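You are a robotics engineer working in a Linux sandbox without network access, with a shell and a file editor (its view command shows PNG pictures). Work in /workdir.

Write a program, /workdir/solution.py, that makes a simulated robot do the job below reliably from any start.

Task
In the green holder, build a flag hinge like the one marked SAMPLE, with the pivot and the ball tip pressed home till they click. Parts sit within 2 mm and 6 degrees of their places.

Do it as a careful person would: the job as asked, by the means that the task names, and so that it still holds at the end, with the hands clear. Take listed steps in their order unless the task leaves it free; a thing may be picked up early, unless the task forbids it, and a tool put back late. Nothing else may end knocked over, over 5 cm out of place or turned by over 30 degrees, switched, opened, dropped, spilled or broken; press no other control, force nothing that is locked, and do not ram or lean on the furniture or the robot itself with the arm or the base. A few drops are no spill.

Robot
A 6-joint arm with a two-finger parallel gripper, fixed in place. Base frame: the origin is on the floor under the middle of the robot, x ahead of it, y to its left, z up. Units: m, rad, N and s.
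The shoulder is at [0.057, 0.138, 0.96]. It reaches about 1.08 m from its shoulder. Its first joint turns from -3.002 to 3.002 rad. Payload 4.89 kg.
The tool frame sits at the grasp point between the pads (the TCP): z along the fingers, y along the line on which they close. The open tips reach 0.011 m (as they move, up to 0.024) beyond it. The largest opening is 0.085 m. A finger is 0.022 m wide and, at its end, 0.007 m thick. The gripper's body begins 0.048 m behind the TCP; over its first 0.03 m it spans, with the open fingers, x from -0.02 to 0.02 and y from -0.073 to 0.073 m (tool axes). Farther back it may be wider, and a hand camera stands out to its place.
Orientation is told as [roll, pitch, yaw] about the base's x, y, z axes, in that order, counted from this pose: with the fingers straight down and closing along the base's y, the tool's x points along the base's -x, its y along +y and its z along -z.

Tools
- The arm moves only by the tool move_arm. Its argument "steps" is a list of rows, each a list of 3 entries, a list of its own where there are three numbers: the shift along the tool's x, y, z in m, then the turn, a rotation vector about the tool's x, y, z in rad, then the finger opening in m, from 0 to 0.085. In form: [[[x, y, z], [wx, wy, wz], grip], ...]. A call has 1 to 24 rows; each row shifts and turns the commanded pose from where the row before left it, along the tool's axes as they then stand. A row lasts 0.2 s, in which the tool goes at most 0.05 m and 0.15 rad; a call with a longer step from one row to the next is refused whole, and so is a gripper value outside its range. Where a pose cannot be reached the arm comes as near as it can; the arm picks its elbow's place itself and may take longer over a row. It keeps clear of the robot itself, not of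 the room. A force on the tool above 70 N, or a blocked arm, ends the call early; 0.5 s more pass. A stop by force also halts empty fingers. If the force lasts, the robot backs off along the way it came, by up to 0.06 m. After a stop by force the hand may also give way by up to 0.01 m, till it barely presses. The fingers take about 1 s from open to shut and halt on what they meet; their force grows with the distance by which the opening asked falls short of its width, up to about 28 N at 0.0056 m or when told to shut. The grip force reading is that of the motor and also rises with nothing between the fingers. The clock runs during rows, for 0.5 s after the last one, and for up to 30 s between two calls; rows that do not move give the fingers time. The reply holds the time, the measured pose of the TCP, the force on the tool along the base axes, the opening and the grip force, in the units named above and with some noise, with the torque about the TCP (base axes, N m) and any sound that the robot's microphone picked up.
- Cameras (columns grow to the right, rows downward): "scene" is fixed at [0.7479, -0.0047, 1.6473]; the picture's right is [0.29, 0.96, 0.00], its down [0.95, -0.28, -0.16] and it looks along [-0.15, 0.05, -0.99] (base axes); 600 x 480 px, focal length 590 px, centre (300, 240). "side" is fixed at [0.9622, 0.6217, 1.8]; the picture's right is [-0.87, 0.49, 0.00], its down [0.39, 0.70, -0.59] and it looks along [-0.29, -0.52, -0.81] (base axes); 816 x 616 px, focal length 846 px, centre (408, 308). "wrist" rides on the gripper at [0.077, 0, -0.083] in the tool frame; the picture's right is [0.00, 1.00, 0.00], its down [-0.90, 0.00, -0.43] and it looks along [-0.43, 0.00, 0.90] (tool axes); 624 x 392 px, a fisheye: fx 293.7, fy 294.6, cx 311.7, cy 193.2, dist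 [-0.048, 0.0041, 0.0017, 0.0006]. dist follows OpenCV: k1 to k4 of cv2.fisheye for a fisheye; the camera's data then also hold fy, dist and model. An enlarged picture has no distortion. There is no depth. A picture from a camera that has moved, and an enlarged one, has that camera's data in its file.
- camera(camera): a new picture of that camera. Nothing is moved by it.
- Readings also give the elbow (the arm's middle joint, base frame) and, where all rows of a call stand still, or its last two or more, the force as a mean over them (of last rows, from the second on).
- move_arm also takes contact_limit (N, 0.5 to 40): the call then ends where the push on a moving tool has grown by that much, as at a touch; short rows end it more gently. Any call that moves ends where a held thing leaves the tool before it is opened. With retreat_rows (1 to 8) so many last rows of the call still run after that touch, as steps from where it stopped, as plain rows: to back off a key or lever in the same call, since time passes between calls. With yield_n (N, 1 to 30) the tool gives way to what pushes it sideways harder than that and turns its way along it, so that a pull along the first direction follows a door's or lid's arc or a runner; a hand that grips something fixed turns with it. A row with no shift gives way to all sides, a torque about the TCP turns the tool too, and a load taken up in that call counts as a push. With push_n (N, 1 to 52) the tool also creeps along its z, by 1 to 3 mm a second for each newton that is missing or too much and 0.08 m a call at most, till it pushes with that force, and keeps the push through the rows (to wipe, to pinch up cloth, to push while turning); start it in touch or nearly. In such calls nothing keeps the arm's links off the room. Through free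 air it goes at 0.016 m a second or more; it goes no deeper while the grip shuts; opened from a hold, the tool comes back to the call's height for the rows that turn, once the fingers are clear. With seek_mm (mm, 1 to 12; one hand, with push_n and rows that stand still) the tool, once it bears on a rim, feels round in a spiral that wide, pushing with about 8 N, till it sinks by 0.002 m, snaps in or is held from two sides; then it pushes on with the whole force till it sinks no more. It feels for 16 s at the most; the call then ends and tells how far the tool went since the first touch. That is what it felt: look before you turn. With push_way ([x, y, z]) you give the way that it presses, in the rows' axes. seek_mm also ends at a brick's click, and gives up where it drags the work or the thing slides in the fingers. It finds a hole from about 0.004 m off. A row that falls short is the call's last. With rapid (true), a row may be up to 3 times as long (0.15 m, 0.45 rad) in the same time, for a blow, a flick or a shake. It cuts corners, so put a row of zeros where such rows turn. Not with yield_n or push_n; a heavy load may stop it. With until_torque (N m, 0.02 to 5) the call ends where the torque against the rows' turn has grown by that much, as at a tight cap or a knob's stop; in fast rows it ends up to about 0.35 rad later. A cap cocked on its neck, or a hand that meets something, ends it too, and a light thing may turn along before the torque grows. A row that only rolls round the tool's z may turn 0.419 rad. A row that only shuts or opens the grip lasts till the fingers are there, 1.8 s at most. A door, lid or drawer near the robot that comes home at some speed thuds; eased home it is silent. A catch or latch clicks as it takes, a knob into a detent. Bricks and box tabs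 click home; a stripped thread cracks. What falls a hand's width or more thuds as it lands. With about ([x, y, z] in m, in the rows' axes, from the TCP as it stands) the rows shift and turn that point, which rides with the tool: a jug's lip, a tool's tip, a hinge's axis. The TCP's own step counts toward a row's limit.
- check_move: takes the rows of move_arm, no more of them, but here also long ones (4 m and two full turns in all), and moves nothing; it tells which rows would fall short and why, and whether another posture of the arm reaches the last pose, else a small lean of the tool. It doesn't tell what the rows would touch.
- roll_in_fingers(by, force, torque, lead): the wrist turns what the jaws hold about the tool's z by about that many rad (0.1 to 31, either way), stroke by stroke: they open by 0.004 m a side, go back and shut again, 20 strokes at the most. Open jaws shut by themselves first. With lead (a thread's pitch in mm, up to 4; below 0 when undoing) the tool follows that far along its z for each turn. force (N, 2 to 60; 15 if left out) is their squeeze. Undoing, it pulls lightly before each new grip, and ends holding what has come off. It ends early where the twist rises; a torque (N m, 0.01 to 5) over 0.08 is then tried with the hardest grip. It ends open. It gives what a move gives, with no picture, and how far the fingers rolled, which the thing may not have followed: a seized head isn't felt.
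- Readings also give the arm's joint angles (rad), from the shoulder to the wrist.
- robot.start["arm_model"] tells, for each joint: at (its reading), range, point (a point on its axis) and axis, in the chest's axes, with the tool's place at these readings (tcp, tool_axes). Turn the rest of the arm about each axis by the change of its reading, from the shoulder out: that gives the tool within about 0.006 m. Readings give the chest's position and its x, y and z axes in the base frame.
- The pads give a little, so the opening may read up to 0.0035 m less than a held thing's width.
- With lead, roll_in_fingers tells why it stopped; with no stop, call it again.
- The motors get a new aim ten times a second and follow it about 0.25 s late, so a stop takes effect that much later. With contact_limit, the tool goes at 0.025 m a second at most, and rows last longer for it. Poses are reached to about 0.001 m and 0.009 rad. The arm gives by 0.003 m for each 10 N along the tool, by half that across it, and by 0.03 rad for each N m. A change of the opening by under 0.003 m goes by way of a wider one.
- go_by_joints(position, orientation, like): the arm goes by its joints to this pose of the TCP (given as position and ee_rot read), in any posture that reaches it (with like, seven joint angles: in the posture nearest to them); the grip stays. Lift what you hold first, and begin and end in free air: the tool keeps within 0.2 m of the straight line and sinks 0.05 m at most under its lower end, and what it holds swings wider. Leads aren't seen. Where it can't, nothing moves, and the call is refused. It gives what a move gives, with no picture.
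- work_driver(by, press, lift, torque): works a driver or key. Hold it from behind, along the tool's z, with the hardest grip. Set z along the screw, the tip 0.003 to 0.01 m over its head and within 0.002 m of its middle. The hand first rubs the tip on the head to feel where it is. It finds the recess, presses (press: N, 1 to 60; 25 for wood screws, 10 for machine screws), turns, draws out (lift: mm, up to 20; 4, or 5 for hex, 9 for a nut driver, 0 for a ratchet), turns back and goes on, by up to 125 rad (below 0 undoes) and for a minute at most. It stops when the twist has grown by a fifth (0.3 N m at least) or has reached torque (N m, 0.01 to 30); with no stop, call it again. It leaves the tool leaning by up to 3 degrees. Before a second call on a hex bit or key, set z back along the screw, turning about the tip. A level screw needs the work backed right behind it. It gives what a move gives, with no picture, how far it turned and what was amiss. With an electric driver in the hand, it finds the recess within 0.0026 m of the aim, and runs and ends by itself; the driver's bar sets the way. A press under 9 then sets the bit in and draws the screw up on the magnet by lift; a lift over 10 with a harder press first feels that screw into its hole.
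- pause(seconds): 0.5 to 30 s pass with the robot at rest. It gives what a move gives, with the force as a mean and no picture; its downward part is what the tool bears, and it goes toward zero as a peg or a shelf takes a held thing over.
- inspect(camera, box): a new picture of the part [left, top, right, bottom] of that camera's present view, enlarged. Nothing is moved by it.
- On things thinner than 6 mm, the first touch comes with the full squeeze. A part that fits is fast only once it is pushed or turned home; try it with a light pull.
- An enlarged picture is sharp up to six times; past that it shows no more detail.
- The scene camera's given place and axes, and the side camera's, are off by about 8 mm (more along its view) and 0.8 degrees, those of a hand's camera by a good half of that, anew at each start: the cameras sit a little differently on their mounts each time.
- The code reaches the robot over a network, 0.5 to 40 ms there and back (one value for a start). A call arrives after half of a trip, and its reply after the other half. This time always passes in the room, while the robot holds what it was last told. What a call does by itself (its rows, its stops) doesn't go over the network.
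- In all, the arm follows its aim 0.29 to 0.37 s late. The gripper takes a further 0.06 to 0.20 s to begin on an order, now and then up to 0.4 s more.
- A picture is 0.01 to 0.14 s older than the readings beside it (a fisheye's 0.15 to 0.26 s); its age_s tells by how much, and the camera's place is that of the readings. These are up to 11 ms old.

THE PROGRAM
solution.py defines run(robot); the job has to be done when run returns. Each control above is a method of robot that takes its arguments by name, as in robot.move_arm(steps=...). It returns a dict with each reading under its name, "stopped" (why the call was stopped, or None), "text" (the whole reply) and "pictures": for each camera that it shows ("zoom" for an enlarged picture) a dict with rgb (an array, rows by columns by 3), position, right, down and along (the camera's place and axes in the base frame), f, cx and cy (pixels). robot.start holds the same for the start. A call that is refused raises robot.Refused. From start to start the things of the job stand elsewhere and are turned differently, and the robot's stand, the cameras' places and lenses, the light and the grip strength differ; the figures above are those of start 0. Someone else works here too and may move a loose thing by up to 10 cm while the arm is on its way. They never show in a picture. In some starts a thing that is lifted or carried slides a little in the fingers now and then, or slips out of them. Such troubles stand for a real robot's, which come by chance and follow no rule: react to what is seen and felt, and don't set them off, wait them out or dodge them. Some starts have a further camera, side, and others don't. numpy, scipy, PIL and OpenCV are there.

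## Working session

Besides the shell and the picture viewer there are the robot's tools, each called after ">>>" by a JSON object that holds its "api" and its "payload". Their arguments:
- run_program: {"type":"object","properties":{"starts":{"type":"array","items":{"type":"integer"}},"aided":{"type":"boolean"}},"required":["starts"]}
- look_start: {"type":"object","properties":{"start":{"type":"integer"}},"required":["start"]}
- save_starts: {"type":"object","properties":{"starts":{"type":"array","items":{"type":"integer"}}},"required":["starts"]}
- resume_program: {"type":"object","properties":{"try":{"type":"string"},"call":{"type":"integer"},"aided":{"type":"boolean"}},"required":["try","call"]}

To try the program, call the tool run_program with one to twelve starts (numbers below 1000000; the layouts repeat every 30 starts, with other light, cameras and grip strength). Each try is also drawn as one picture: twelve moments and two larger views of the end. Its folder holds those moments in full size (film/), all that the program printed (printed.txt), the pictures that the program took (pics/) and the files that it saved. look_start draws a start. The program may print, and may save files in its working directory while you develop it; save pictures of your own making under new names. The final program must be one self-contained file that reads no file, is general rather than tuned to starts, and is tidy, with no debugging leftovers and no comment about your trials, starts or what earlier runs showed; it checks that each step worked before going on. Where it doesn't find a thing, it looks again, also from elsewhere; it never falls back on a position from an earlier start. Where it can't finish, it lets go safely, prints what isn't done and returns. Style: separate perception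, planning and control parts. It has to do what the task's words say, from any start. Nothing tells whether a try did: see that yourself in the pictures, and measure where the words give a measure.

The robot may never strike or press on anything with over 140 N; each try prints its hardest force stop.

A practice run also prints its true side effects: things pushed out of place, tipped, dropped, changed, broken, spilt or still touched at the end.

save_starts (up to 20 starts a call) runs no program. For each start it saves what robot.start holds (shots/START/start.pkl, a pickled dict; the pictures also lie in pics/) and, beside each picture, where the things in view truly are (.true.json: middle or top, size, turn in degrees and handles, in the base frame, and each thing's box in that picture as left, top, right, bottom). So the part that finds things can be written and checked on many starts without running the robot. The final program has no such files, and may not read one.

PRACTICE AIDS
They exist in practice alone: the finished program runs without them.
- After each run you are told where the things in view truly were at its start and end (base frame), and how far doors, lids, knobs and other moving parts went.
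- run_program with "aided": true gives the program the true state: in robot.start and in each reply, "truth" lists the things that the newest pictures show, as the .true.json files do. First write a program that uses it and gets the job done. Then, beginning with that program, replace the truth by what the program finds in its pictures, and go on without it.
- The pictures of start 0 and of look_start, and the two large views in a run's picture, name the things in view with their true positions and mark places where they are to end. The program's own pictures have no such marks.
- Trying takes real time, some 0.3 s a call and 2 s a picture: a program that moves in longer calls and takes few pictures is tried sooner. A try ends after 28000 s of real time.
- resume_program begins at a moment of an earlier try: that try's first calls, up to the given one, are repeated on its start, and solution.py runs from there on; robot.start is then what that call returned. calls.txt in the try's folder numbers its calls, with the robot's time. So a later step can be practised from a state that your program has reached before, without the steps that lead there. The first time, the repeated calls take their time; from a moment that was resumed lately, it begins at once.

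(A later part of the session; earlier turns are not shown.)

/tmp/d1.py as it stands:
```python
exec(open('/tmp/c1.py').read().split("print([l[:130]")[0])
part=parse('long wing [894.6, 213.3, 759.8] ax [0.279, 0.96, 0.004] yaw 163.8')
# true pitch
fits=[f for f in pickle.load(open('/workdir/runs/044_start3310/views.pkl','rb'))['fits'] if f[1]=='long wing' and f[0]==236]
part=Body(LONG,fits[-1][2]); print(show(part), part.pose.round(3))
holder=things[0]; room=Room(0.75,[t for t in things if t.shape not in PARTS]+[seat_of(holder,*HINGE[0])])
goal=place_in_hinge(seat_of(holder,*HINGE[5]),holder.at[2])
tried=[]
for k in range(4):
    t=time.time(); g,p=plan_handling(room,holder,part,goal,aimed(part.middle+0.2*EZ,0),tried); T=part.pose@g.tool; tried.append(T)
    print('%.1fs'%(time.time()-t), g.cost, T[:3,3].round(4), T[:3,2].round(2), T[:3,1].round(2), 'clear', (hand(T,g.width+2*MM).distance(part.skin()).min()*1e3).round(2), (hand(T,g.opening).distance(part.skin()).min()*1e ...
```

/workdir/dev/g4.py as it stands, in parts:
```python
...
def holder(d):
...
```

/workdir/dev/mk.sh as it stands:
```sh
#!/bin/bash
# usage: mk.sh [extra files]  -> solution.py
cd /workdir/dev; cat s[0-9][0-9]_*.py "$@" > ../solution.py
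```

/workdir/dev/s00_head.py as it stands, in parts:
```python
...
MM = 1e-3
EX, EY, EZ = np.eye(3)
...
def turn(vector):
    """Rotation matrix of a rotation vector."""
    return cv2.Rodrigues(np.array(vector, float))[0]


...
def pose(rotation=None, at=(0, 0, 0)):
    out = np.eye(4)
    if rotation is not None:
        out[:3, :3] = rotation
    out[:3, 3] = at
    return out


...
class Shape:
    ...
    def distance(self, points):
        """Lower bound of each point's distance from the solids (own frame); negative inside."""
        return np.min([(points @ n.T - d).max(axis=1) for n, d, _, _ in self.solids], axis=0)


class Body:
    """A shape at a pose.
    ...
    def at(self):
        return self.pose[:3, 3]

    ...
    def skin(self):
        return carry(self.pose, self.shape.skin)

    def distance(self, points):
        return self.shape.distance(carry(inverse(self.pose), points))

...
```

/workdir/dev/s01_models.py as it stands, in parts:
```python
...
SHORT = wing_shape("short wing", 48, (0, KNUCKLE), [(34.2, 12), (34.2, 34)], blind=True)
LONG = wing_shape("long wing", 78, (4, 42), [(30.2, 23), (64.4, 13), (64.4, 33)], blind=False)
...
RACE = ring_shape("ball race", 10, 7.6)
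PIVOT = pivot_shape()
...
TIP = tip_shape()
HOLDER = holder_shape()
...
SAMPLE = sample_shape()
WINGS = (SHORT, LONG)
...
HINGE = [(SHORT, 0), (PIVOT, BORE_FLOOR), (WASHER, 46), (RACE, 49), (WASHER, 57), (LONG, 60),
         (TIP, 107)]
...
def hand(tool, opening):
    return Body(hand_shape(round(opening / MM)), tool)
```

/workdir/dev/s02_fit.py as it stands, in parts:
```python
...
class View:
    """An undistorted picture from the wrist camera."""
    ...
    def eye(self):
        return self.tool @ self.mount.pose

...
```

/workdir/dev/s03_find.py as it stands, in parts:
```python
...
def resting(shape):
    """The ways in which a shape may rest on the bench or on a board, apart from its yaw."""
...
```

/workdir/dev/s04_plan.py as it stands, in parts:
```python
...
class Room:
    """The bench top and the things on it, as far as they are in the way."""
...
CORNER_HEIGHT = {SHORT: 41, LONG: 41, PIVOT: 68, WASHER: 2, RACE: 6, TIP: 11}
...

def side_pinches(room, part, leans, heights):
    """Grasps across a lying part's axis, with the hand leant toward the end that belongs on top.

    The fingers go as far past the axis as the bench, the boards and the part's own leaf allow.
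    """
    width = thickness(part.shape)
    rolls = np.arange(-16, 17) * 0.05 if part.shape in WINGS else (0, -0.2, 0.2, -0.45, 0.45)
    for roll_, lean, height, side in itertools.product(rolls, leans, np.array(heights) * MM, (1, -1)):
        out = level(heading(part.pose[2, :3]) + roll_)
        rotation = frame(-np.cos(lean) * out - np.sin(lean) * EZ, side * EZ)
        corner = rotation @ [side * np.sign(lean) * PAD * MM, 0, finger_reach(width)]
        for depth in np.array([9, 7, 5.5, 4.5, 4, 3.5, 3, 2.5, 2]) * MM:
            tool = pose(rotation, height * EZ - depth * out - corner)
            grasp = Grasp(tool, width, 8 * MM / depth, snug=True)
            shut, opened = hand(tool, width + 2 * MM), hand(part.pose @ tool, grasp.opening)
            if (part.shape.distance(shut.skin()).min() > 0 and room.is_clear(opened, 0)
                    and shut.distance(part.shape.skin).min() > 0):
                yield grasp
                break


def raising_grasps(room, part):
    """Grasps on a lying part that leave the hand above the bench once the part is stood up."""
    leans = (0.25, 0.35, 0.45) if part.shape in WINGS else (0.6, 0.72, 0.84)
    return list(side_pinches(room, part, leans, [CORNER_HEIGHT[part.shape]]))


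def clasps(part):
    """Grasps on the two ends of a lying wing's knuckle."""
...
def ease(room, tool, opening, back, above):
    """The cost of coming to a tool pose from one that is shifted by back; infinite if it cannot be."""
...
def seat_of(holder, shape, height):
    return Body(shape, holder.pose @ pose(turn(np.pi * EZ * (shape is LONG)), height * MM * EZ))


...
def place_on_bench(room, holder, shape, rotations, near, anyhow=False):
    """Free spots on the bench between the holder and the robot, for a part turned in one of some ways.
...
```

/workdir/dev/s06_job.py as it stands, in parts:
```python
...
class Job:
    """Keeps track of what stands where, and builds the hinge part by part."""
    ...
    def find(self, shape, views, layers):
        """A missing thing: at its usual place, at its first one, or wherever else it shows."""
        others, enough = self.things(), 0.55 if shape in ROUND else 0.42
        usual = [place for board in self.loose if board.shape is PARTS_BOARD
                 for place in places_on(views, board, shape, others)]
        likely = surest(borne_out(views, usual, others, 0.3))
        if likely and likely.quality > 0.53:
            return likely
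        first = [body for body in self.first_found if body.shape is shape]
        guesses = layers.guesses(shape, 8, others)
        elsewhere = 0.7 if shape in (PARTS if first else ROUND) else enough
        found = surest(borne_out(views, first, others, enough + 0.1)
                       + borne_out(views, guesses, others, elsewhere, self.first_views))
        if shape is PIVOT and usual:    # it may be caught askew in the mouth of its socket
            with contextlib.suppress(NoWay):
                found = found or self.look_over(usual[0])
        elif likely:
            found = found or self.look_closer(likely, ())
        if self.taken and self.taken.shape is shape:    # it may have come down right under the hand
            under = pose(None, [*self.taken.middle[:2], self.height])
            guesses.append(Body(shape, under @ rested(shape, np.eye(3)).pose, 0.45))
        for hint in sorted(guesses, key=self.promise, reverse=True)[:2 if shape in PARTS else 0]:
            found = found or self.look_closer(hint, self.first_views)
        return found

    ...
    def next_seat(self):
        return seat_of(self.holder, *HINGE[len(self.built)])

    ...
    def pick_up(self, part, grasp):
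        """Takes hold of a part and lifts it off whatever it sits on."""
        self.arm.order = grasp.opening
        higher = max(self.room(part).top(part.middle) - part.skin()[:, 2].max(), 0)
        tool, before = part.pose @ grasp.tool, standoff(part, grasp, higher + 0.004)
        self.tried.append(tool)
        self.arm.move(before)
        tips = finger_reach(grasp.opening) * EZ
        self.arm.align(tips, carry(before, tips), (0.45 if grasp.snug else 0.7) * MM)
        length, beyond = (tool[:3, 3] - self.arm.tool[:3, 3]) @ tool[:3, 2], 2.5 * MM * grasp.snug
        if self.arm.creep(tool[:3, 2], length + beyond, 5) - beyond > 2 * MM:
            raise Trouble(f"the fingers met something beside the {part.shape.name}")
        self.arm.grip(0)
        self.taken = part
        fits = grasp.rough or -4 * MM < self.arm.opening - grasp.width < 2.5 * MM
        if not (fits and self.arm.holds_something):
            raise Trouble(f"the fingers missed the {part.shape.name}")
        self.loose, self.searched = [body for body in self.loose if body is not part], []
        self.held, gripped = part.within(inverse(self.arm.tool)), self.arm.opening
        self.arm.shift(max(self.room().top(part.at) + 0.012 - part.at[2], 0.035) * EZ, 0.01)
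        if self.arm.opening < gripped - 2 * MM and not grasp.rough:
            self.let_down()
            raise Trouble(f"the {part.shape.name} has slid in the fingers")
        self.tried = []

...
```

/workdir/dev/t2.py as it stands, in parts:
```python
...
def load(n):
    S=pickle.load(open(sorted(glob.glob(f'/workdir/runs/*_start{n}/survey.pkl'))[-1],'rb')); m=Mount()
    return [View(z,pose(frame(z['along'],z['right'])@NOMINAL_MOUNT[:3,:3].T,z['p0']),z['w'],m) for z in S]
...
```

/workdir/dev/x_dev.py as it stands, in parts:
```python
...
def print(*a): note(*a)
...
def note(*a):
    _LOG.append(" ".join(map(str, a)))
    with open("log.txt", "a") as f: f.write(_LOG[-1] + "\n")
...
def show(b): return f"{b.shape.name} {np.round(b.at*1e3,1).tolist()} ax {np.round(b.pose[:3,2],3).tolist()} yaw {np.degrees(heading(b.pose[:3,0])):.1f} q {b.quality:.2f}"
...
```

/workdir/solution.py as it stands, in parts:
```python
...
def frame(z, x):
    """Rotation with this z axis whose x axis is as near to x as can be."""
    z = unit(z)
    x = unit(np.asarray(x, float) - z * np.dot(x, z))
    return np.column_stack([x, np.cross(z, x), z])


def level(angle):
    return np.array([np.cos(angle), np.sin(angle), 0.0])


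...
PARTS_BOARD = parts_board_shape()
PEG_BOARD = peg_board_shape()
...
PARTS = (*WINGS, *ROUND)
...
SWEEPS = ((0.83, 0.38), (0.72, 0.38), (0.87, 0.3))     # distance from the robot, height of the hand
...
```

```bash
cd /workdir/dev; cat > /tmp/d2.py <<'EOF'
exec(open('/tmp/d1.py').read().split("tried=[]")[0])
src=open('/workdir/dev/bak44/s04_plan.py').read(); old=src[src.index("def side_pinches"):src.index("def raising_grasps")].replace("def side_pinches","def old_side")
exec(old)
for shape in (SHORT,LONG,PIVOT,TIP,RACE):
    for st in [b for b in resting(shape) if abs(b.pose[2,2])<0.3][::2]:
        leans = (0.25, 0.35, 0.45) if shape in WINGS else (0.6, 0.72, 0.84)
        t=time.time(); a=list(old_side(Room(0.,[]),st,leans,[CORNER_HEIGHT[shape]])); t1=time.time(); b=raising_grasps(Room(0.,[]),st); t2=time.time()
        print(shape.name,len(a),len(b),'%.2f %.2f'%(t1-t,t2-t1), sorted(round(g.cost,2) for g in a)[:12], sorted(round(g.cost,2) for g in b)[:12])
        print('    ', sorted(round(float(hand(g.tool,g.width+2*MM).distance(shape.skin).min()*1e3),2) for g in a)[:40])
print([show(t) for t in things])
for name,gs in (('raising',raising_grasps(room,part)),('side',list(side_pinches(room,part,(0,-0.3,0.3),46*np.array([0.5,0.3,0.7])))),('clasps',list(clasps(part)))):
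    e=[ease(room,part.pose@g.tool,g.opening,-0.06*(part.pose@g.tool)[:3,2],part.skin()[:,2].min()+MM) for g in gs]
    print(name,len(gs),np.isfinite(e).sum())
lying = [body.pose[:3, :3] for body in resting(part.shape) if abs(body.pose[2, 2]) < 0.3][::2]
print(len(place_on_bench(room,holder,LONG,lying,part.middle).poses), len(place_on_bench(room,holder,LONG,[np.eye(3)],part.middle).poses), lying)
EOF
python /tmp/d2.py; grep -n "^LONG\|^SHORT" s01_models.py; grep -n "def hand" -B3 -A28 s0*.py
```

```text
long wing [894.61 213.28 759.77] axis [0.279 0.96  0.004] yaw 163.8 q 0.00 [[-0.955 -0.096  0.279  0.895]
 [ 0.278  0.024  0.96   0.213]
 [-0.099  0.995  0.004  0.76 ]
 [ 0.     0.     0.     1.   ]]
short wing 30 30 0.67 0.65 [np.float64(2.29), np.float64(2.29), np.float64(2.29), np.float64(2.29), np.float64(2.29), np.float64(2.29), np.float64(2.67), np.float64(2.67), np.float64(2.67), np.float64(2.67), np.float64(2.67), np.float64(2.67)] [np.float64(2.29), np.float64(2.29), np.float64(2.29), np.float64(2.29), np.float64(2.29), np.float64(2.29), np.float64(2.67), np.float64(2.67), np.float64(2.67), np.float64(2.67), np.float64(2.67), np.float64(2.67)]
     [0.95, 0.95, 0.95, 0.95, 0.95, 0.95, 1.0, 1.0, 1.0, 1.0, 1.0, 1.0, 1.03, 1.03, 1.03, 1.03, 1.03, 1.03, 1.08, 1.08, 1.08, 1.08, 1.08, 1.08, 1.15, 1.15, 1.15, 1.15, 1.15, 1.15]
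short wing 30 30 0.65 0.65 [np.float64(2.29), np.float64(2.29), np.float64(2.29), np.float64(2.29), np.float64(2.29), np.float64(2.29), np.float64(2.67), np.float64(2.67), np.float64(2.67), np.float64(2.67), np.float64(2.67), np.float64(2.67)] [np.float64(2.29), np.float64(2.29), np.float64(2.29), np.float64(2.29), np.float64(2.29), np.float64(2.29), np.float64(2.67), np.float64(2.67), np.float64(2.67), np.float64(2.67), np.float64(2.67), np.float64(2.67)]
     [0.95, 0.95, 0.95, 0.95, 0.95, 0.95, 1.0, 1.0, 1.0, 1.0, 1.0, 1.0, 1.03, 1.03, 1.03, 1.03, 1.03, 1.03, 1.08, 1.08, 1.08, 1.08, 1.08, 1.08, 1.15, 1.15, 1.15, 1.15, 1.15, 1.15]
long wing 18 18 0.64 0.64 [np.float64(2.67), np.float64(2.67), np.float64(2.67), np.float64(2.67), np.float64(2.67), np.float64(2.67), np.float64(3.2), np.float64(3.2), np.float64(3.2), np.float64(3.2), np.float64(3.2), np.float64(3.2)] [np.float64(2.67), np.float64(2.67), np.float64(2.67), np.float64(2.67), np.float64(2.67), np.float64(2.67), np.float64(3.2), np.float64(3.2), np.float64(3.2), np.float64(3.2), np.float64(3.2), np.float64(3.2)]
     [1.0, 1.0, 1.0, 1.0, 1.0, 1.0, 1.02, 1.02, 1.02, 1.02, 1.02, 1.02, 1.06, 1.06, 1.06, 1.06, 1.06, 1.06]
pivot 18 18 0.10 0.10 [np.float64(1.78), np.float64(1.78), np.float64(1.78), np.float64(1.78), np.float64(1.78), np.float64(1.78), np.float64(4.0), np.float64(4.0), np.float64(4.0), np.float64(4.0), np.float64(4.0), np.float64(4.0)] [np.float64(1.78), np.float64(1.78), np.float64(1.78), np.float64(1.78), np.float64(1.78), np.float64(1.78), np.float64(4.0), np.float64(4.0), np.float64(4.0), np.float64(4.0), np.float64(4.0), np.float64(4.0)]
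     [1.0, 1.0, 1.0, 1.0, 1.0, 1.0, 1.09, 1.09, 1.09, 1.09, 1.09, 1.09, 1.09, 1.09, 1.09, 1.09, 1.09, 1.09]
ball tip 16 16 0.10 0.11 [np.float64(0.89), np.float64(0.89), np.float64(0.89), np.float64(0.89), np.float64(0.89), np.float64(1.45), np.float64(1.45), np.float64(1.45), np.float64(1.45), np.float64(1.45), np.float64(1.45), np.float64(1.45)] [np.float64(0.89), np.float64(0.89), np.float64(0.89), np.float64(0.89), np.float64(0.89), np.float64(1.45), np.float64(1.45), np.float64(1.45), np.float64(1.45), np.float64(1.45), np.float64(1.45), np.float64(1.45)]
     [1.0, 1.0, 1.0, 1.0, 1.0, 1.0, 1.19, 1.19, 1.19, 1.19, 1.19, 1.19, 1.19, 1.19, 1.19, 1.19]
ball race 18 18 0.04 0.04 [np.float64(0.89), np.float64(0.89), np.float64(0.89), np.float64(0.89), np.float64(0.89), np.float64(0.89), np.float64(1.45), np.float64(1.45), np.float64(1.45), np.float64(1.45), np.float64(1.45), np.float64(1.45)] [np.float64(0.89), np.float64(0.89), np.float64(0.89), np.float64(0.89), np.float64(0.89), np.float64(0.89), np.float64(1.45), np.float64(1.45), np.float64(1.45), np.float64(1.45), np.float64(1.45), np.float64(1.45)]
     [1.0, 1.0, 1.0, 1.0, 1.0, 1.0, 1.19, 1.19, 1.19, 1.19, 1.19, 1.19, 1.19, 1.19, 1.19, 1.19, 1.19, 1.19]
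['holder [910.  134.6 758. ] axis [-0.001  0.001  1.   ] yaw -89.9 q 0.00', 'sample [1031.4   10.6  747.7] axis [ 0.005 -0.004  1.   ] yaw -89.3 q 0.00', 'parts board [881.7 336.7 751.5] axis [ 0.001 -0.001  1.   ] yaw -107.0 q 0.00', 'peg board [893.7 -90.4 750.8] axis [-0.  0.  1.] yaw -89.9 q 0.00', 'long wing [779.   77.9 751.8] axis [-0.054  0.026  0.998] yaw 159.4 q 0.00', 'ball race [861.1 343.8 770.9] axis [0.001 0.    1.   ] yaw -103.7 q 0.00', 'washer [848.  299.6 770.4] axis [-0.001 -0.     1.   ] yaw -104.2 q 0.00', 'washer [875.3 387.6 770. ] axis [-0.001 -0.     1.   ] yaw -112.1 q 0.00', 'ball tip [909.  314.5 760.3] axis [0.    0.001 1.   ] yaw -107.7 q 0.00', 'short wing [910.  134.6 758. ] axis [-0.001  0.001  1.   ] yaw -89.9 q 0.00']
raising 18 0
side 54 0
clasps 6 0
223 336 [array([[ 0.995,  0.103,  0.   ],
       [ 0.   ,  0.   , -1.   ],
       [-0.103,  0.995,  0.   ]])]
88:SHORT = wing_shape("short wing", 48, (0, KNUCKLE), [(34.2, 12), (34.2, 34)], blind=True)
89:LONG = wing_shape("long wing", 78, (4, 42), [(30.2, 23), (64.4, 13), (64.4, 33)], blind=False)
s01_models.py-117-
s01_models.py-118-
s01_models.py-119-@functools.lru_cache(maxsize=None)
s01_models.py:120:def hand_shape(opening_mm):
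s01_models.py-121-    """The gripper with its camera and the last link of the arm, in the tool frame."""
s01_models.py-122-    tip, half = finger_reach(opening_mm * MM) / MM, opening_mm / 2
s01_models.py-123-    shape = Shape("hand")
s01_models.py-124-    for side in (-1, 1):
s01_models.py-125-        def across(inner, outer):
s01_models.py-126-            return sorted((side * inner, side * outer))
s01_models.py-127-        shape.block((-PAD, PAD), across(half, half + 7), (tip - 38, tip))
s01_models.py-128-        shape.block((-8, 8), across(half + 7, half + 13), (tip - 38, tip - 7))
s01_models.py-129-        shape.block((-18, 18), across(half + 2, half + 29), (tip - 56, tip - 38))
s01_models.py-130-    shape.block((-20, 20), (-58 - half * 0.4, 58 + half * 0.4), (-100, -48))
s01_models.py-131-    shape.block((-55, -30), (-16, 16), (-126, -84)).block((38, 101), (-16, 16), (-132, -84))
s01_models.py-132-    return shape.rod(40, -215, -100)
s01_models.py-133-
s01_models.py-134-
s01_models.py:135:def hand(tool, opening):
s01_models.py-136-    return Body(hand_shape(round(opening / MM)), tool)
s01_models.py-137-
--
s04_plan.py-422-    def reluctance(tool):
s04_plan.py-423-        return 0.08 * abs(roll(tool) - roll(start)) + sum(is_near(tool, old, 6 * MM, 0.12) for old in tried)
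s04_plan.py-424-
s04_plan.py:425:    def handling(grasp):
s04_plan.py-426-        tool = part.pose @ grasp.tool
s04_plan.py-427-        cost = ease(room, tool, grasp.opening, -0.06 * tool[:3, 2], part.skin()[:, 2].min() + MM)
s04_plan.py-428-        if np.isfinite(cost):
s04_plan.py-429-            held = Body(part.shape, inverse(grasp.tool))
s04_plan.py-430-            cost += plan_placing(room, held, grasp.width + 12 * MM, place, tool)[0]
s04_plan.py-431-        return cost
s04_plan.py-432-
s04_plan.py-433-    options = [(grasp.cost + reluctance(tool), grasp) for grasp in grasps for tool in [part.pose @ grasp.tool]
s04_plan.py-434-               if reachable(tool) and reachable(shifted(tool, 0.05 * EZ))]
s04_plan.py-435-    return cheapest(options, handling, 12)[1]
s04_plan.py-436-
s04_plan.py-437-
s04_plan.py-438-def plan_handling(room, holder, part, goal, start, tried):
s04_plan.py-439-    """A grasp and a place for a part: the goal if that can be, else a spot from which it can."""
s04_plan.py-440-    def on_bench(rotations, anyhow=False):
s04_plan.py-441-        return place_on_bench(room, holder, part.shape, rotations, part.middle, anyhow)
s04_plan.py-442-
s04_plan.py-443-    def options():
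s04_plan.py-444-        if stands(part):
s04_plan.py-445-            yield list(pinches(room, part)), goal
s04_plan.py-446-            yield list(pinches(room, part)), on_bench([np.eye(3)])
s04_plan.py-447-        elif part.shape is SHORT and tilt(part.pose) > np.pi - 0.6:
s04_plan.py-448-            yield list(laying_pinches(room, part)), on_bench([turn(-np.pi / 2 * EY)], anyhow=True)
s04_plan.py-449-        else:
s04_plan.py-450-            grasps = raising_grasps(room, part)
s04_plan.py-451-            yield grasps, on_bench([np.eye(3)]) if part.shape in WINGS else goal
s04_plan.py-452-            length = part.shape.skin[:, 2].max() / MM
s04_plan.py-453-            grasps += side_pinches(room, part, (0, -0.3, 0.3), length * np.array([0.5, 0.3, 0.7]))
```

```bash
cd /workdir/dev; cat > x_resume.py <<'EOF'


# dev test: takes up try 044_start3310
_init = Job.__init__
def _init2(s, robot):
    if "wrist" not in robot.start.get("pictures", {}):
        robot.start = dict(robot.start, pictures=robot.r.camera(camera="wrist")["pictures"])
    _init(s, robot)
    s.eyes.mount.pose = np.array([[0.0026331683052127756, -0.9037774778205112, -0.42799455254602425, 0.08152983591513986], [0.999956011610604, 0.0062326688492272695, -0.00700918560392793, 0.0019926158141033838], [0.009002292401986394, -0.4279572693896099, 0.9037541337709599, -0.08523803499867862], [0.0, 0.0, 0.0, 1.0]])
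    s.holder = Body(HOLDER, pose(turn(np.radians(-89.9) * EZ), [0.910, 0.1346, 0.758]))
    s.height = s.holder.at[2] - 0.008; s.fixtures = [s.holder]
    s.built = [seat_of(s.holder, *h) for h in HINGE[:1]]; s.taken = s.next_seat(); s.felt = True
Job.__init__ = _init2
PATIENCE = 4
EOF
./mk.sh x_dev.py x_resume.py
```

```text
(no output)
```

>>> {"api": "resume_program", "payload": {"try": "044_start3310", "call": 150}}

```text
start 3310: the program ran to its end; ended at 965 s after 283 calls; force stops 0; side effects: none; picture: runs/045_start3310/film.png
truly, at the start (base frame, m): short hinge wing middle [0.734, -0.032, 0.773], turned -108.0 degrees; brass washer middle [0.875, 0.388, 0.771], turned -107.0 degrees; black ball race middle [0.862, 0.344, 0.774], turned -107.0 degrees; brass washer middle [0.848, 0.3, 0.771], turned -107.0 degrees; long hinge wing middle [0.746, 0.091, 0.772], turned 159.0 degrees; stepped pivot middle [0.919, 0.363, 0.812], turned -107.0 degrees; ball tip middle [0.909, 0.315, 0.775], turned -170.0 degrees; parts board middle [0.87, -0.055, 0.768], turned -90.0 degrees
truly, at the end (base frame, m): short hinge wing middle [0.91, 0.116, 0.781], turned -90.0 degrees; brass washer middle [0.875, 0.388, 0.771], turned -107.0 degrees; black ball race middle [0.862, 0.344, 0.774], turned -107.0 degrees; brass washer middle [0.848, 0.3, 0.771], turned -107.0 degrees; long hinge wing middle [0.746, 0.091, 0.772], turned 159.0 degrees; stepped pivot middle [0.92, 0.126, 0.81], turned 34.0 degrees; ball tip middle [0.909, 0.315, 0.775], turned -170.0 degrees; parts board middle [0.877, -0.054, 0.768], turned -92.0 degrees; press ram middle [1.19, -0.24, 1.031], slid to -0.0 (shut 0.0, open 0.086); parts board middle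 [0.883, 0.338, 0.772], turned -107.0 degrees
truly, parts that move: press ram slides from 0 (shut) to 86 (open) mm: -0 at the start, -0 to -0 on the way, -0 at the end
Not done: fitting the pivot, washer, ball race, washer, long wing, ball tip.
```

>>> {"api": "resume_program", "payload": {"try": "044_start3310", "call": 117}}

```text
start 3310: the program ran to its end; ended at 666 s after 228 calls; force stops 0; side effects: none; picture: runs/046_start3310/film.png
truly, at the start (base frame, m): short hinge wing middle [0.734, -0.032, 0.773], turned -108.0 degrees; brass washer middle [0.875, 0.388, 0.771], turned -107.0 degrees; black ball race middle [0.862, 0.344, 0.774], turned -107.0 degrees; brass washer middle [0.848, 0.3, 0.771], turned -107.0 degrees; long hinge wing middle [0.746, 0.091, 0.772], turned 159.0 degrees; stepped pivot middle [0.919, 0.363, 0.812], turned -107.0 degrees; ball tip middle [0.909, 0.315, 0.775], turned -170.0 degrees; parts board middle [0.87, -0.055, 0.768], turned -90.0 degrees
truly, at the end (base frame, m): short hinge wing middle [0.91, 0.116, 0.781], turned -90.0 degrees; brass washer middle [0.91, 0.135, 0.816], turned -129.0 degrees; black ball race middle [0.91, 0.134, 0.811], turned -132.0 degrees; brass washer middle [0.91, 0.135, 0.805], turned -109.0 degrees; long hinge wing middle [0.91, 0.169, 0.84], turned 90.0 degrees; stepped pivot middle [0.91, 0.135, 0.823], turned 51.0 degrees; ball tip middle [0.91, 0.135, 0.88], turned -176.0 degrees; parts board middle [0.883, 0.338, 0.772], turned -107.0 degrees; parts board middle [0.87, -0.055, 0.768], turned -90.0 degrees; raking hook middle [1.29, 0.279, 0.937], turned -87.0 degrees
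truly, parts that move: press ram slides from 0 (shut) to 86 (open) mm: -0 at the start, -0 to -0 on the way, -0 at the end
The hinge is built.
```

```bash
cd /workdir; grep -E "^!!|look_closer|find_again|plan |> pick|heard" runs/045_start3310/log.txt | cut -c1-170 | head -70; echo; grep -E "^!!|find_held|blended|heard" runs/046_start3310/log.txt | cut -c1-170
```

```text
> look_closer pivot [911.6, -12.2, 765.0] ax [0.0, -1.0, 0.0] yaw 0.0 q 0.50
      find_again [11, 12, 13]  pivot [915.3, 6.6, 757.8] ax [-0.008, -1.0, 0.027] yaw -0.4 q 0.76 moved [1.6, 3.7, -5.6] 2deg
< look_closer 7s
      plan bench cost 1.20 snug True tool z [-0.0, 0.25, -0.97] y [1.0, -0.0, 0.0] 3.1s
      find_again [14]  peg board [893.9, -90.4, 749.9] ax [-0.001, -0.0, 1.0] yaw -90.0 q 0.97 moved [0.2, 0.1, -0.7] 0deg
      find_again [14]  pivot [914.9, 6.5, 759.0] ax [-0.002, -1.0, 0.025] yaw -0.1 q 0.65 moved [-0.4, -0.1, 1.3] 0deg
      find_again [15]  pivot [914.8, 6.5, 761.0] ax [0.001, -1.0, -0.016] yaw 0.0 q 0.55 moved [-0.5, -0.1, 3.2] 3deg
      plan bench cost 0.97 snug True tool z [-0.0, -0.48, -0.88] y [-1.0, 0.0, -0.0] 3.4s
      find_again [15, 16]  pivot [915.0, 6.6, 757.4] ax [-0.001, -0.999, 0.044] yaw -0.0 q 0.63 moved [0.2, 0.1, -3.6] 3deg
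> pick_up pivot [915.0, 6.6, 757.4] ax [-0.001, -0.999, 0.044] yaw -0.0 q 0.76
!! the fingers missed the pivot
> look_closer pivot [821.6, 3.8, 755.0] ax [0.0, -1.0, 0.0] yaw 0.0 q 0.55
      find_again [28, 29, 30] NONE pivot [819.7, -89.7, 775.9] ax [0.117, 0.961, -0.252] yaw -4.7 q 0.41 moved [-0.0, 2.4, -1.9] 8deg
< look_closer 6s
> look_closer pivot [823.1, 14.4, 755.0] ax [1.0, -0.022, 0.0] yaw 88.8 q 0.46
      find_again [31, 32, 33] NONE pivot [823.8, 14.5, 750.9] ax [0.999, -0.036, 0.002] yaw 87.9 q 0.44 moved [-0.3, 0.1, 1.1] 4deg
< look_closer 6s
> look_closer pivot [821.6, 1.8, 755.0] ax [0.0, -1.0, 0.0] yaw 0.0 q 0.56
< look_closer 6s
> look_closer pivot [849.0, 416.1, 755.0] ax [-0.255, -0.967, 0.0] yaw -14.8 q 0.46
< look_closer 6s
> look_closer pivot [889.6, 177.8, 755.0] ax [0.0, -1.0, 0.0] yaw 0.0 q 0.46
      find_again [54, 55, 56] NONE pivot [887.3, 82.7, 773.5] ax [0.05, 0.978, -0.205] yaw 177.1 q 0.38 moved [0.5, 9.8, -2.0] 1deg
< look_closer 6s
> look_closer pivot [915.0, -45.9, 750.0] ax [0.0, 0.0, 1.0] yaw 0.0 q 0.45
      find_again [57, 58, 59]  pivot [916.7, -117.8, 756.8] ax [0.026, 0.999, 0.033] yaw -1.1 q 0.75 moved [-0.4, -0.2, 1.5] 8deg
< look_closer 7s
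      plan bench cost 1.92 snug True tool z [0.0, 0.0, -1.0] y [-1.0, 0.0, 0.0] 3.2s
      find_again [60]  peg board [896.4, -91.0, 750.6] ax [-0.006, -0.006, 1.0] yaw -92.3 q 0.91 moved [0.2, -0.6, 0.6] 0deg
      find_again [60]  pivot [920.2, -13.4, 762.3] ax [-0.037, -0.996, -0.083] yaw -1.3 q 0.74 moved [3.6, 104.4, 5.5] 177deg
      find_again [61]  pivot [916.2, -118.2, 759.8] ax [0.039, 0.998, -0.047] yaw -2.7 q 0.83 moved [-0.5, -0.3, 3.0] 5deg
      plan bench cost 1.69 snug True tool z [0.0, -0.0, -1.0] y [-1.0, 0.0, 0.0] 2.7s
      find_again [61, 62]  pivot [916.2, -118.1, 759.2] ax [0.039, 0.999, -0.031] yaw -2.6 q 0.85 moved [0.0, 0.1, -0.6] 1deg
> pick_up pivot [916.2, -118.1, 759.2] ax [0.039, 0.999, -0.031] yaw -2.6 q 0.75
!! the fingers missed the pivot
> look_closer pivot [839.0, 386.1, 755.0] ax [-0.255, -0.967, 0.0] yaw -14.8 q 0.41
< look_closer 6s
> look_closer pivot [917.6, -2.2, 765.0] ax [0.0, -1.0, 0.0] yaw 0.0 q 0.47
      find_again [77, 78, 79]  pivot [922.1, 5.8, 757.3] ax [-0.028, -0.999, 0.026] yaw -1.2 q 0.80 moved [-0.2, 0.2, -0.4] 5deg
< look_closer 7s
      plan bench cost 1.88 snug True tool z [0.0, 0.0, -1.0] y [-1.0, 0.0, 0.0] 3.2s
      find_again [80]  peg board [898.9, -90.7, 750.3] ax [-0.003, -0.002, 1.0] yaw -91.2 q 0.91 moved [0.7, -0.1, -0.7] 0deg
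      find_again [80]  pivot [922.1, 6.8, 755.1] ax [-0.024, -0.996, 0.084] yaw -0.1 q 0.59 moved [-0.0, 1.0, -2.2] 3deg
      find_again [81]  pivot [919.6, -97.6, 762.3] ax [0.023, 0.997, -0.074] yaw -0.2 q 0.69 moved [-2.5, -103.4, 5.0] 177deg
      plan bench cost 1.70 snug True tool z [0.0, 0.0, -1.0] y [1.0, -0.0, -0.0] 3.3s
      find_again [81, 82]  pivot [919.5, -98.2, 761.8] ax [0.022, 0.997, -0.08] yaw -0.0 q 0.74 moved [-0.1, -0.6, -0.5] 0deg
> pick_up pivot [919.5, -98.2, 761.8] ax [0.022, 0.997, -0.08] yaw -0.0 q 0.80
!! the fingers missed the pivot
> look_closer pivot [665.9, 584.8, 765.0] ax [-0.043, 0.999, 0.0] yaw -177.5 q 0.43
< look_closer 6s
> look_closer pivot [659.4, 560.8, 765.0] ax [0.043, 0.999, 0.0] yaw 177.5 q 0.41
< look_closer 5s
> look_closer pivot [825.6, 3.8, 755.0] ax [0.0, -1.0, 0.0] yaw 0.0 q 0.54
      find_again [107, 108, 109] NONE pivot [820.2, -89.1, 793.1] ax [0.187, 0.867, -0.462] yaw 168.1 q 0.40 moved [0.5, -1.4, -1.6] 2deg
< look_closer 7s
> look_closer pivot [825.6, 5.8, 755.0] ax [0.0, -1.0, 0.0] yaw 0.0 q 0.54
      find_again [110, 111, 112] NONE pivot [820.6, -113.3, 758.2] ax [0.037, 0.999, -0.003] yaw 177.9 q 0.43 moved [0.3, -1.2, -1.0] 1deg
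< look_closer 7s
> look_closer pivot [1007.6, 85.8, 755.0] ax [0.0, -1.0, 0.0] yaw 0.0 q 0.40
< look_closer 6s
> look_closer pivot [827.1, 14.4, 755.0] ax [1.0, -0.022, 0.0] yaw 88.8 q 0.46
      find_again [123, 124, 125] NONE pivot [828.1, 14.8, 751.3] ax [0.999, -0.038, -0.001] yaw 87.8 q 0.44 moved [-2.6, 0.1, 0.0] 10deg
< look_closer 7s
!! the pivot was not found

      blended [20, 21, 22] -> 23
      find_held [23]  pivot [908.8, 134.1, 836.5] ax [-0.004, 0.001, 1.0] yaw 44.5 q 0.82 moved [-0.1, -0.3, -0.0] 1deg
   #62 t356.5 [6] push_n=8 p[891.6, 145.3, 840.2] F[-1.11, 0.52, 5.58] w0.0099 g44.2  {'heard': 'snap'}
      find_held [29]  washer [910.0, 135.7, 907.7] ax [0.019, -0.0, 1.0] yaw -104.9 q 0.92 moved [-0.2, 0.2, 0.3] 1deg
      find_held [35]  ball race [910.9, 134.3, 906.1] ax [0.016, -0.017, 1.0] yaw -134.5 q 0.93 moved [0.2, -0.6, -1.0] 1deg
      find_held [41]  washer [909.9, 133.3, 905.8] ax [0.022, -0.003, 1.0] yaw -119.9 q 0.92 moved [0.4, -0.4, -1.0] 1deg
      find_held [47]  long wing [910.4, 135.5, 906.5] ax [-0.009, 0.003, 1.0] yaw 89.5 q 0.84 moved [-0.3, -0.9, -0.2] 1deg
      find_held [53]  ball tip [913.0, 135.9, 906.9] ax [-0.0, 0.002, 1.0] yaw -104.7 q 0.86 moved [0.4, 0.1, -0.8] 0deg
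   #213 t639.4 [6] push_n=12 p[909.8, 134.2, 892.5] F[-0.46, 0.33, 8.46] w0.0199 g44.9  {'heard': 'snap'}
```

```bash
cd /workdir/dev; python - <<'EOF'
def sub(path, old, new, count=1):
    s = open(path).read()
    assert s.count(old) == count, (path, old, s.count(old))
    open(path, 'w').write(s.replace(old, new))
J='s06_job.py'
sub(J, "        self.taken = part\n", "        self.taken = self.taken or part\n")
sub(J, "np.eye(3)).pose, 0.45))", "np.eye(3)).pose, 0.5))")
sub('x_resume.py', "Job.__init__ = _init2", """    D = _pickle.load(open('/workdir/runs/044_start3310/views.pkl', 'rb'))
    s.first_views = [View(dict(z, rgb=cv2.imdecode(z['jpg'], 1)), z['tool'], z['w'], s.eyes.mount) for z in D['views'][8:13]]
    for v in s.first_views: v.index = -1
    s.fixtures.append(Body(SAMPLE, pose(turn(np.radians(-89.3) * EZ), [1.0314, 0.0106, 0.7477])))
Job.__init__ = _init2""")
sub('x_resume.py', "PATIENCE = 4", """PATIENCE = 3
_count = Job.count_in
def _count2(s, seat):
    _count(s, seat)
    if seat.shape is PIVOT: raise SystemError("pivot is in")
Job.count_in = _count2""")
EOF
./mk.sh x_dev.py x_resume.py
```

```text
(no output)
```

>>> {"api": "resume_program", "payload": {"try": "044_start3310", "call": 150}}

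```text
start 3310: the program ran to its end; ended at 1570 s after 590 calls; force stops 0; side effects: none; picture: runs/047_start3310/film.png
truly, at the start (base frame, m): short hinge wing middle [0.734, -0.032, 0.773], turned -108.0 degrees; brass washer middle [0.875, 0.388, 0.771], turned -107.0 degrees; black ball race middle [0.862, 0.344, 0.774], turned -107.0 degrees; brass washer middle [0.848, 0.3, 0.771], turned -107.0 degrees; long hinge wing middle [0.746, 0.091, 0.772], turned 159.0 degrees; stepped pivot middle [0.919, 0.363, 0.812], turned -107.0 degrees; ball tip middle [0.909, 0.315, 0.775], turned -170.0 degrees; parts board middle [0.87, -0.055, 0.768], turned -90.0 degrees
truly, at the end (base frame, m): short hinge wing middle [0.91, 0.116, 0.781], turned -90.0 degrees; brass washer middle [0.875, 0.388, 0.771], turned -107.0 degrees; black ball race middle [0.862, 0.344, 0.774], turned -107.0 degrees; brass washer middle [0.848, 0.3, 0.771], turned -107.0 degrees; long hinge wing middle [0.746, 0.091, 0.772], turned 159.0 degrees; stepped pivot middle [0.92, 0.126, 0.81], turned 34.0 degrees; ball tip middle [0.909, 0.315, 0.775], turned -170.0 degrees; parts board middle [0.883, 0.338, 0.772], turned -107.0 degrees; parts board middle [0.87, -0.055, 0.768], turned -90.0 degrees; raking hook middle [1.29, 0.279, 0.937], turned -87.0 degrees
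truly, parts that move: press ram slides from 0 (shut) to 86 (open) mm: -0 at the start, -0 to -0 on the way, -0 at the end; hinge's free leaf turns from 178 (shut) to 0 (open) degrees: -0 at the start, -0 to -0 on the way, -0 at the end; hinge's free leaf turns from 178 (shut) to 0 (open) degrees: -0 at the start, -0 to -0 on the way, -0 at the end; hinge's free leaf turns from 178 (shut) to 0 (open) degrees: -0 at the start, -0 to -0 on the way, -0 at the end
Not done: fitting the pivot, washer, ball race, washer, long wing, ball tip.
```

```bash
cd /workdir; grep -E "^!!|> look_closer|find_again|plan |> pick|heard|^       [a-z]" runs/047_start3310/log.txt | cut -c1-150 | head -50
```

```text
> look_closer pivot [910.0, 134.6, 750.0] ax [0.0, 0.0, 1.0] yaw 0.0 q 0.50
      find_again [9, 10, 11]  pivot [926.7, 117.1, 759.2] ax [-0.136, 0.162, 0.977] yaw 0.7 q 0.64 moved [-0.1, -0.2, -0.1] 0deg
> look_closer ball race [977.3, 158.5, 760.0] ax [-0.975, 0.223, 0.0] yaw -102.9 q 0.31
> look_closer ball race [979.3, 117.9, 760.0] ax [-0.434, 0.901, 0.0] yaw -154.3 q 0.30
> look_closer washer [941.6, 131.3, 750.0] ax [0.0, 0.0, 1.0] yaw 0.0 q 0.27
> look_closer washer [933.6, 147.3, 760.0] ax [0.0, 0.0, 1.0] yaw 0.0 q 0.27
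> look_closer washer [941.6, 131.3, 750.0] ax [0.0, 0.0, 1.0] yaw 0.0 q 0.27
> look_closer washer [855.6, 301.3, 760.0] ax [0.0, 0.0, 1.0] yaw 0.0 q 0.15
> look_closer ball tip [931.7, 368.7, 760.9] ax [0.258, 0.962, -0.089] yaw 165.0 q 0.17
> look_closer ball tip [960.3, 394.0, 770.9] ax [-0.704, -0.704, -0.089] yaw -45.0 q 0.16
       holder [910.0, 134.6, 758.0] ax [0.0, 0.0, 1.0] yaw -89.9 q 0.00
       sample [1031.4, 10.6, 747.7] ax [0.0, 0.0, 1.0] yaw -89.3 q 0.00
       long wing [909.9, 139.0, 759.1] ax [0.002, -0.089, 0.996] yaw -82.4 q 0.48
       pivot [926.7, 117.1, 759.2] ax [-0.136, 0.162, 0.977] yaw 0.7 q 0.64
       short wing [910.0, 134.6, 758.0] ax [0.0, 0.0, 1.0] yaw -89.9 q 0.00
> look_closer ball race [907.3, 106.1, 770.0] ax [-0.975, -0.223, 0.0] yaw -77.1 q 0.23
> look_closer ball race [903.6, 117.5, 770.0] ax [-0.0, 1.0, 0.0] yaw -180.0 q 0.22
> look_closer washer [885.6, 391.3, 760.0] ax [0.0, 0.0, 1.0] yaw 0.0 q 0.18
> look_closer washer [857.6, 301.3, 760.0] ax [0.0, 0.0, 1.0] yaw 0.0 q 0.21
> look_closer washer [865.6, 347.3, 750.0] ax [0.0, 0.0, 1.0] yaw 0.0 q 0.14
> look_closer washer [913.6, 319.3, 750.0] ax [0.0, 0.0, 1.0] yaw 0.0 q 0.13
> look_closer ball tip [659.6, 676.2, 760.9] ax [-0.0, 0.996, -0.089] yaw -180.0 q 0.16
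> look_closer ball tip [849.1, 341.4, 770.9] ax [0.962, 0.258, -0.089] yaw 105.0 q 0.20
       holder [910.0, 134.6, 758.0] ax [0.0, 0.0, 1.0] yaw -89.9 q 0.00
       sample [1031.4, 10.6, 747.7] ax [0.0, 0.0, 1.0] yaw -89.3 q 0.00
       long wing [909.9, 139.0, 759.1] ax [0.002, -0.089, 0.996] yaw -82.4 q 0.48
       pivot [926.7, 117.1, 759.2] ax [-0.136, 0.162, 0.977] yaw 0.7 q 0.64
       short wing [910.0, 134.6, 758.0] ax [0.0, 0.0, 1.0] yaw -89.9 q 0.00
> look_closer ball race [917.3, 154.7, 760.0] ax [-0.434, -0.901, 0.0] yaw -25.7 q 0.24
> look_closer ball race [979.6, 111.5, 760.0] ax [-0.0, 1.0, 0.0] yaw -180.0 q 0.22
> look_closer washer [885.6, 391.3, 760.0] ax [0.0, 0.0, 1.0] yaw 0.0 q 0.16
> look_closer washer [857.6, 301.3, 760.0] ax [0.0, 0.0, 1.0] yaw 0.0 q 0.18
> look_closer washer [913.6, 319.3, 750.0] ax [0.0, 0.0, 1.0] yaw 0.0 q 0.12
> look_closer washer [885.6, 391.3, 760.0] ax [0.0, 0.0, 1.0] yaw 0.0 q 0.16
> look_closer ball tip [777.6, -374.7, 760.0] ax [0.0, 0.0, 1.0] yaw 0.0 q 0.12
> look_closer ball tip [659.6, 676.2, 760.9] ax [-0.0, 0.996, -0.089] yaw -180.0 q 0.16
       holder [910.0, 134.6, 758.0] ax [0.0, 0.0, 1.0] yaw -89.9 q 0.00
       sample [1031.4, 10.6, 747.7] ax [0.0, 0.0, 1.0] yaw -89.3 q 0.00
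       long wing [909.9, 139.0, 759.1] ax [0.002, -0.089, 0.996] yaw -82.4 q 0.48
       pivot [926.7, 117.1, 759.2] ax [-0.136, 0.162, 0.977] yaw 0.7 q 0.64
       short wing [910.0, 134.6, 758.0] ax [0.0, 0.0, 1.0] yaw -89.9 q 0.00
      plan goal cost 0.00 snug False tool z [0.14, -0.16, -0.98] y [-0.85, 0.48, -0.2] 0.1s
      find_again [94] NONE long wing [915.7, 139.0, 750.7] ax [-0.075, -0.053, 0.996] yaw -87.9 q 0.42 moved [5.8, -0.1, -8.4] 7deg
!! the long wing is not where it was
> look_closer pivot [910.0, 134.6, 750.0] ax [0.0, 0.0, 1.0] yaw 0.0 q 0.50
      find_again [104, 105, 106]  pivot [926.7, 117.2, 759.4] ax [-0.137, 0.162, 0.977] yaw -0.5 q 0.67 moved [-0.1, -0.2, -0.1] 0deg
> look_closer ball race [667.3, -325.9, 770.0] ax [-0.975, -0.223, 0.0] yaw -77.1 q 0.32
> look_closer ball race [667.3, -301.5, 760.0] ax [-0.975, 0.223, 0.0] yaw -102.9 q 0.23
> look_closer washer [791.6, 61.3, 750.0] ax [0.0, 0.0, 1.0] yaw 0.0 q 0.21
> look_closer washer [787.6, 77.3, 750.0] ax [0.0, 0.0, 1.0] yaw 0.0 q 0.17
```

```bash
cd /workdir/dev; python - <<'EOF'
def sub(path, old, new, count=1):
    s = open(path).read()
    assert s.count(old) == count, (path, old, s.count(old))
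    open(path, 'w').write(s.replace(old, new))
sub('x_resume.py', "Job.__init__ = _init2", """    log = open('/workdir/runs/044_start3310/log.txt').read()
    S = {x.name: x for x in (HOLDER, SAMPLE, PARTS_BOARD, PEG_BOARD, *PARTS)}
    def parse(l):
        m = _re.match(r'\\s*([a-z ]+) (\\[.*?\\]) ax (\\[.*?\\]) yaw (\\S+)', l); return Body(S[m[1]], pose(frame(eval(m[3]), level(np.radians(float(m[4])))), np.array(eval(m[2])) * MM))
    s.first_found = [parse(l) for l in log[:log.index('> add_next')].split('\\n') if _re.match(r'       [a-z]', l)][2:]
    note([show(b) for b in s.first_found])
Job.__init__ = _init2""")
sub('x_resume.py', "PATIENCE = 3", "PATIENCE = 2\nSWEEPS = SWEEPS[:1]")
EOF
./mk.sh x_dev.py x_resume.py; awk '/> add_next/{exit} /^       [a-z]/{print}' ../runs/044_start3310/log.txt; python -c "
import ast;ast.parse(open('/workdir/solution.py').read())"
```

```text
       holder [910.0, 134.6, 758.0] ax [-0.001, 0.001, 1.0] yaw -89.9 q 0.72
       sample [1031.4, 10.6, 747.7] ax [0.005, -0.004, 1.0] yaw -89.3 q 0.61
       parts board [881.5, 336.6, 751.8] ax [-0.0, -0.001, 1.0] yaw -107.0 q 0.82
       peg board [893.8, -90.3, 750.9] ax [-0.0, 0.0, 1.0] yaw -89.9 q 0.91
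       long wing [779.0, 78.0, 751.8] ax [-0.054, 0.025, 0.998] yaw 159.4 q 0.80
       short wing [739.6, -14.3, 750.7] ax [-0.0, 0.005, 1.0] yaw -107.8 q 0.72
       pivot [918.1, 362.3, 761.7] ax [-0.006, 0.0, 1.0] yaw -107.0 q 0.65
       ball race [860.8, 343.6, 771.3] ax [0.001, 0.0, 1.0] yaw -103.8 q 0.72
       washer [847.6, 299.5, 771.0] ax [-0.001, -0.0, 1.0] yaw -103.2 q 0.90
       washer [875.0, 387.3, 770.7] ax [-0.001, -0.0, 1.0] yaw -111.8 q 0.82
       ball tip [908.0, 314.1, 761.5] ax [-0.0, 0.002, 1.0] yaw -114.1 q 0.71
```

>>> {"api": "resume_program", "payload": {"try": "044_start3310", "call": 150}}

```text
start 3310: the program crashed; ended at 417 s after 65 calls; force stops 0; side effects: none; picture: runs/048_start3310/film.png
truly, at the start (base frame, m): short hinge wing middle [0.734, -0.032, 0.773], turned -108.0 degrees; brass washer middle [0.875, 0.388, 0.771], turned -107.0 degrees; black ball race middle [0.862, 0.344, 0.774], turned -107.0 degrees; brass washer middle [0.848, 0.3, 0.771], turned -107.0 degrees; long hinge wing middle [0.746, 0.091, 0.772], turned 159.0 degrees; stepped pivot middle [0.919, 0.363, 0.812], turned -107.0 degrees; ball tip middle [0.909, 0.315, 0.775], turned -170.0 degrees; parts board middle [0.87, -0.055, 0.768], turned -90.0 degrees
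truly, at the end (base frame, m): short hinge wing middle [0.91, 0.116, 0.781], turned -90.0 degrees; brass washer middle [0.875, 0.388, 0.771], turned -107.0 degrees; black ball race middle [0.862, 0.344, 0.774], turned -107.0 degrees; brass washer middle [0.848, 0.3, 0.771], turned -107.0 degrees; long hinge wing middle [0.746, 0.091, 0.772], turned 159.0 degrees; stepped pivot middle [0.91, 0.135, 0.823], turned 36.0 degrees; ball tip middle [0.909, 0.315, 0.775], turned -170.0 degrees; parts board middle [0.883, 0.338, 0.772], turned -107.0 degrees; parts board middle [0.87, -0.055, 0.768], turned -90.0 degrees; raking hook middle [1.29, 0.279, 0.937], turned -87.0 degrees
   #64 t417.4 [7]  p[885.9, 154.9, 1025.4] F[0.1, -0.04, 0.5] w0.0294 g0.1  
Traceback (most recent call last):
  File "solution.py", line 2367, in run
    _run(_Spy(robot))
    ~~~~^^^^^^^^^^^^^
  File "solution.py", line 2277, in run
    finished = job.do()
  File "solution.py", line 2259, in do
    self.build()
    ~~~~~~~~~~^^
  File "solution.py", line 2250, in build
    self.add_next()
    ~~~~~~~~~~~~~^^
  File "solution.py", line 2345, in g
    try: r = f(s, *a, **k)
             ~^^^^^^^^^^^^
  File "solution.py", line 2212, in add_next
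    self.review()
    ~~~~~~~~~~~^^
  File "solution.py", line 2345, in g
    try: r = f(s, *a, **k)
             ~^^^^^^^^^^^^
  File "solution.py", line 1961, in review
    self.count_in(seat)
    ~~~~~~~~~~~~~^^^^^^
  File "solution.py", line 2399, in _count2
    if seat.shape is PIVOT: raise SystemError("pivot is in")
                            ^^^^^^^^^^^^^^^^^^^^^^^^^^^^^^^^
SystemError: pivot is in
```

```bash
cd /workdir/dev; mkdir -p bak48; cp s0*.py bak48/; ./mk.sh x_dev.py
```

```text
(no output)
```

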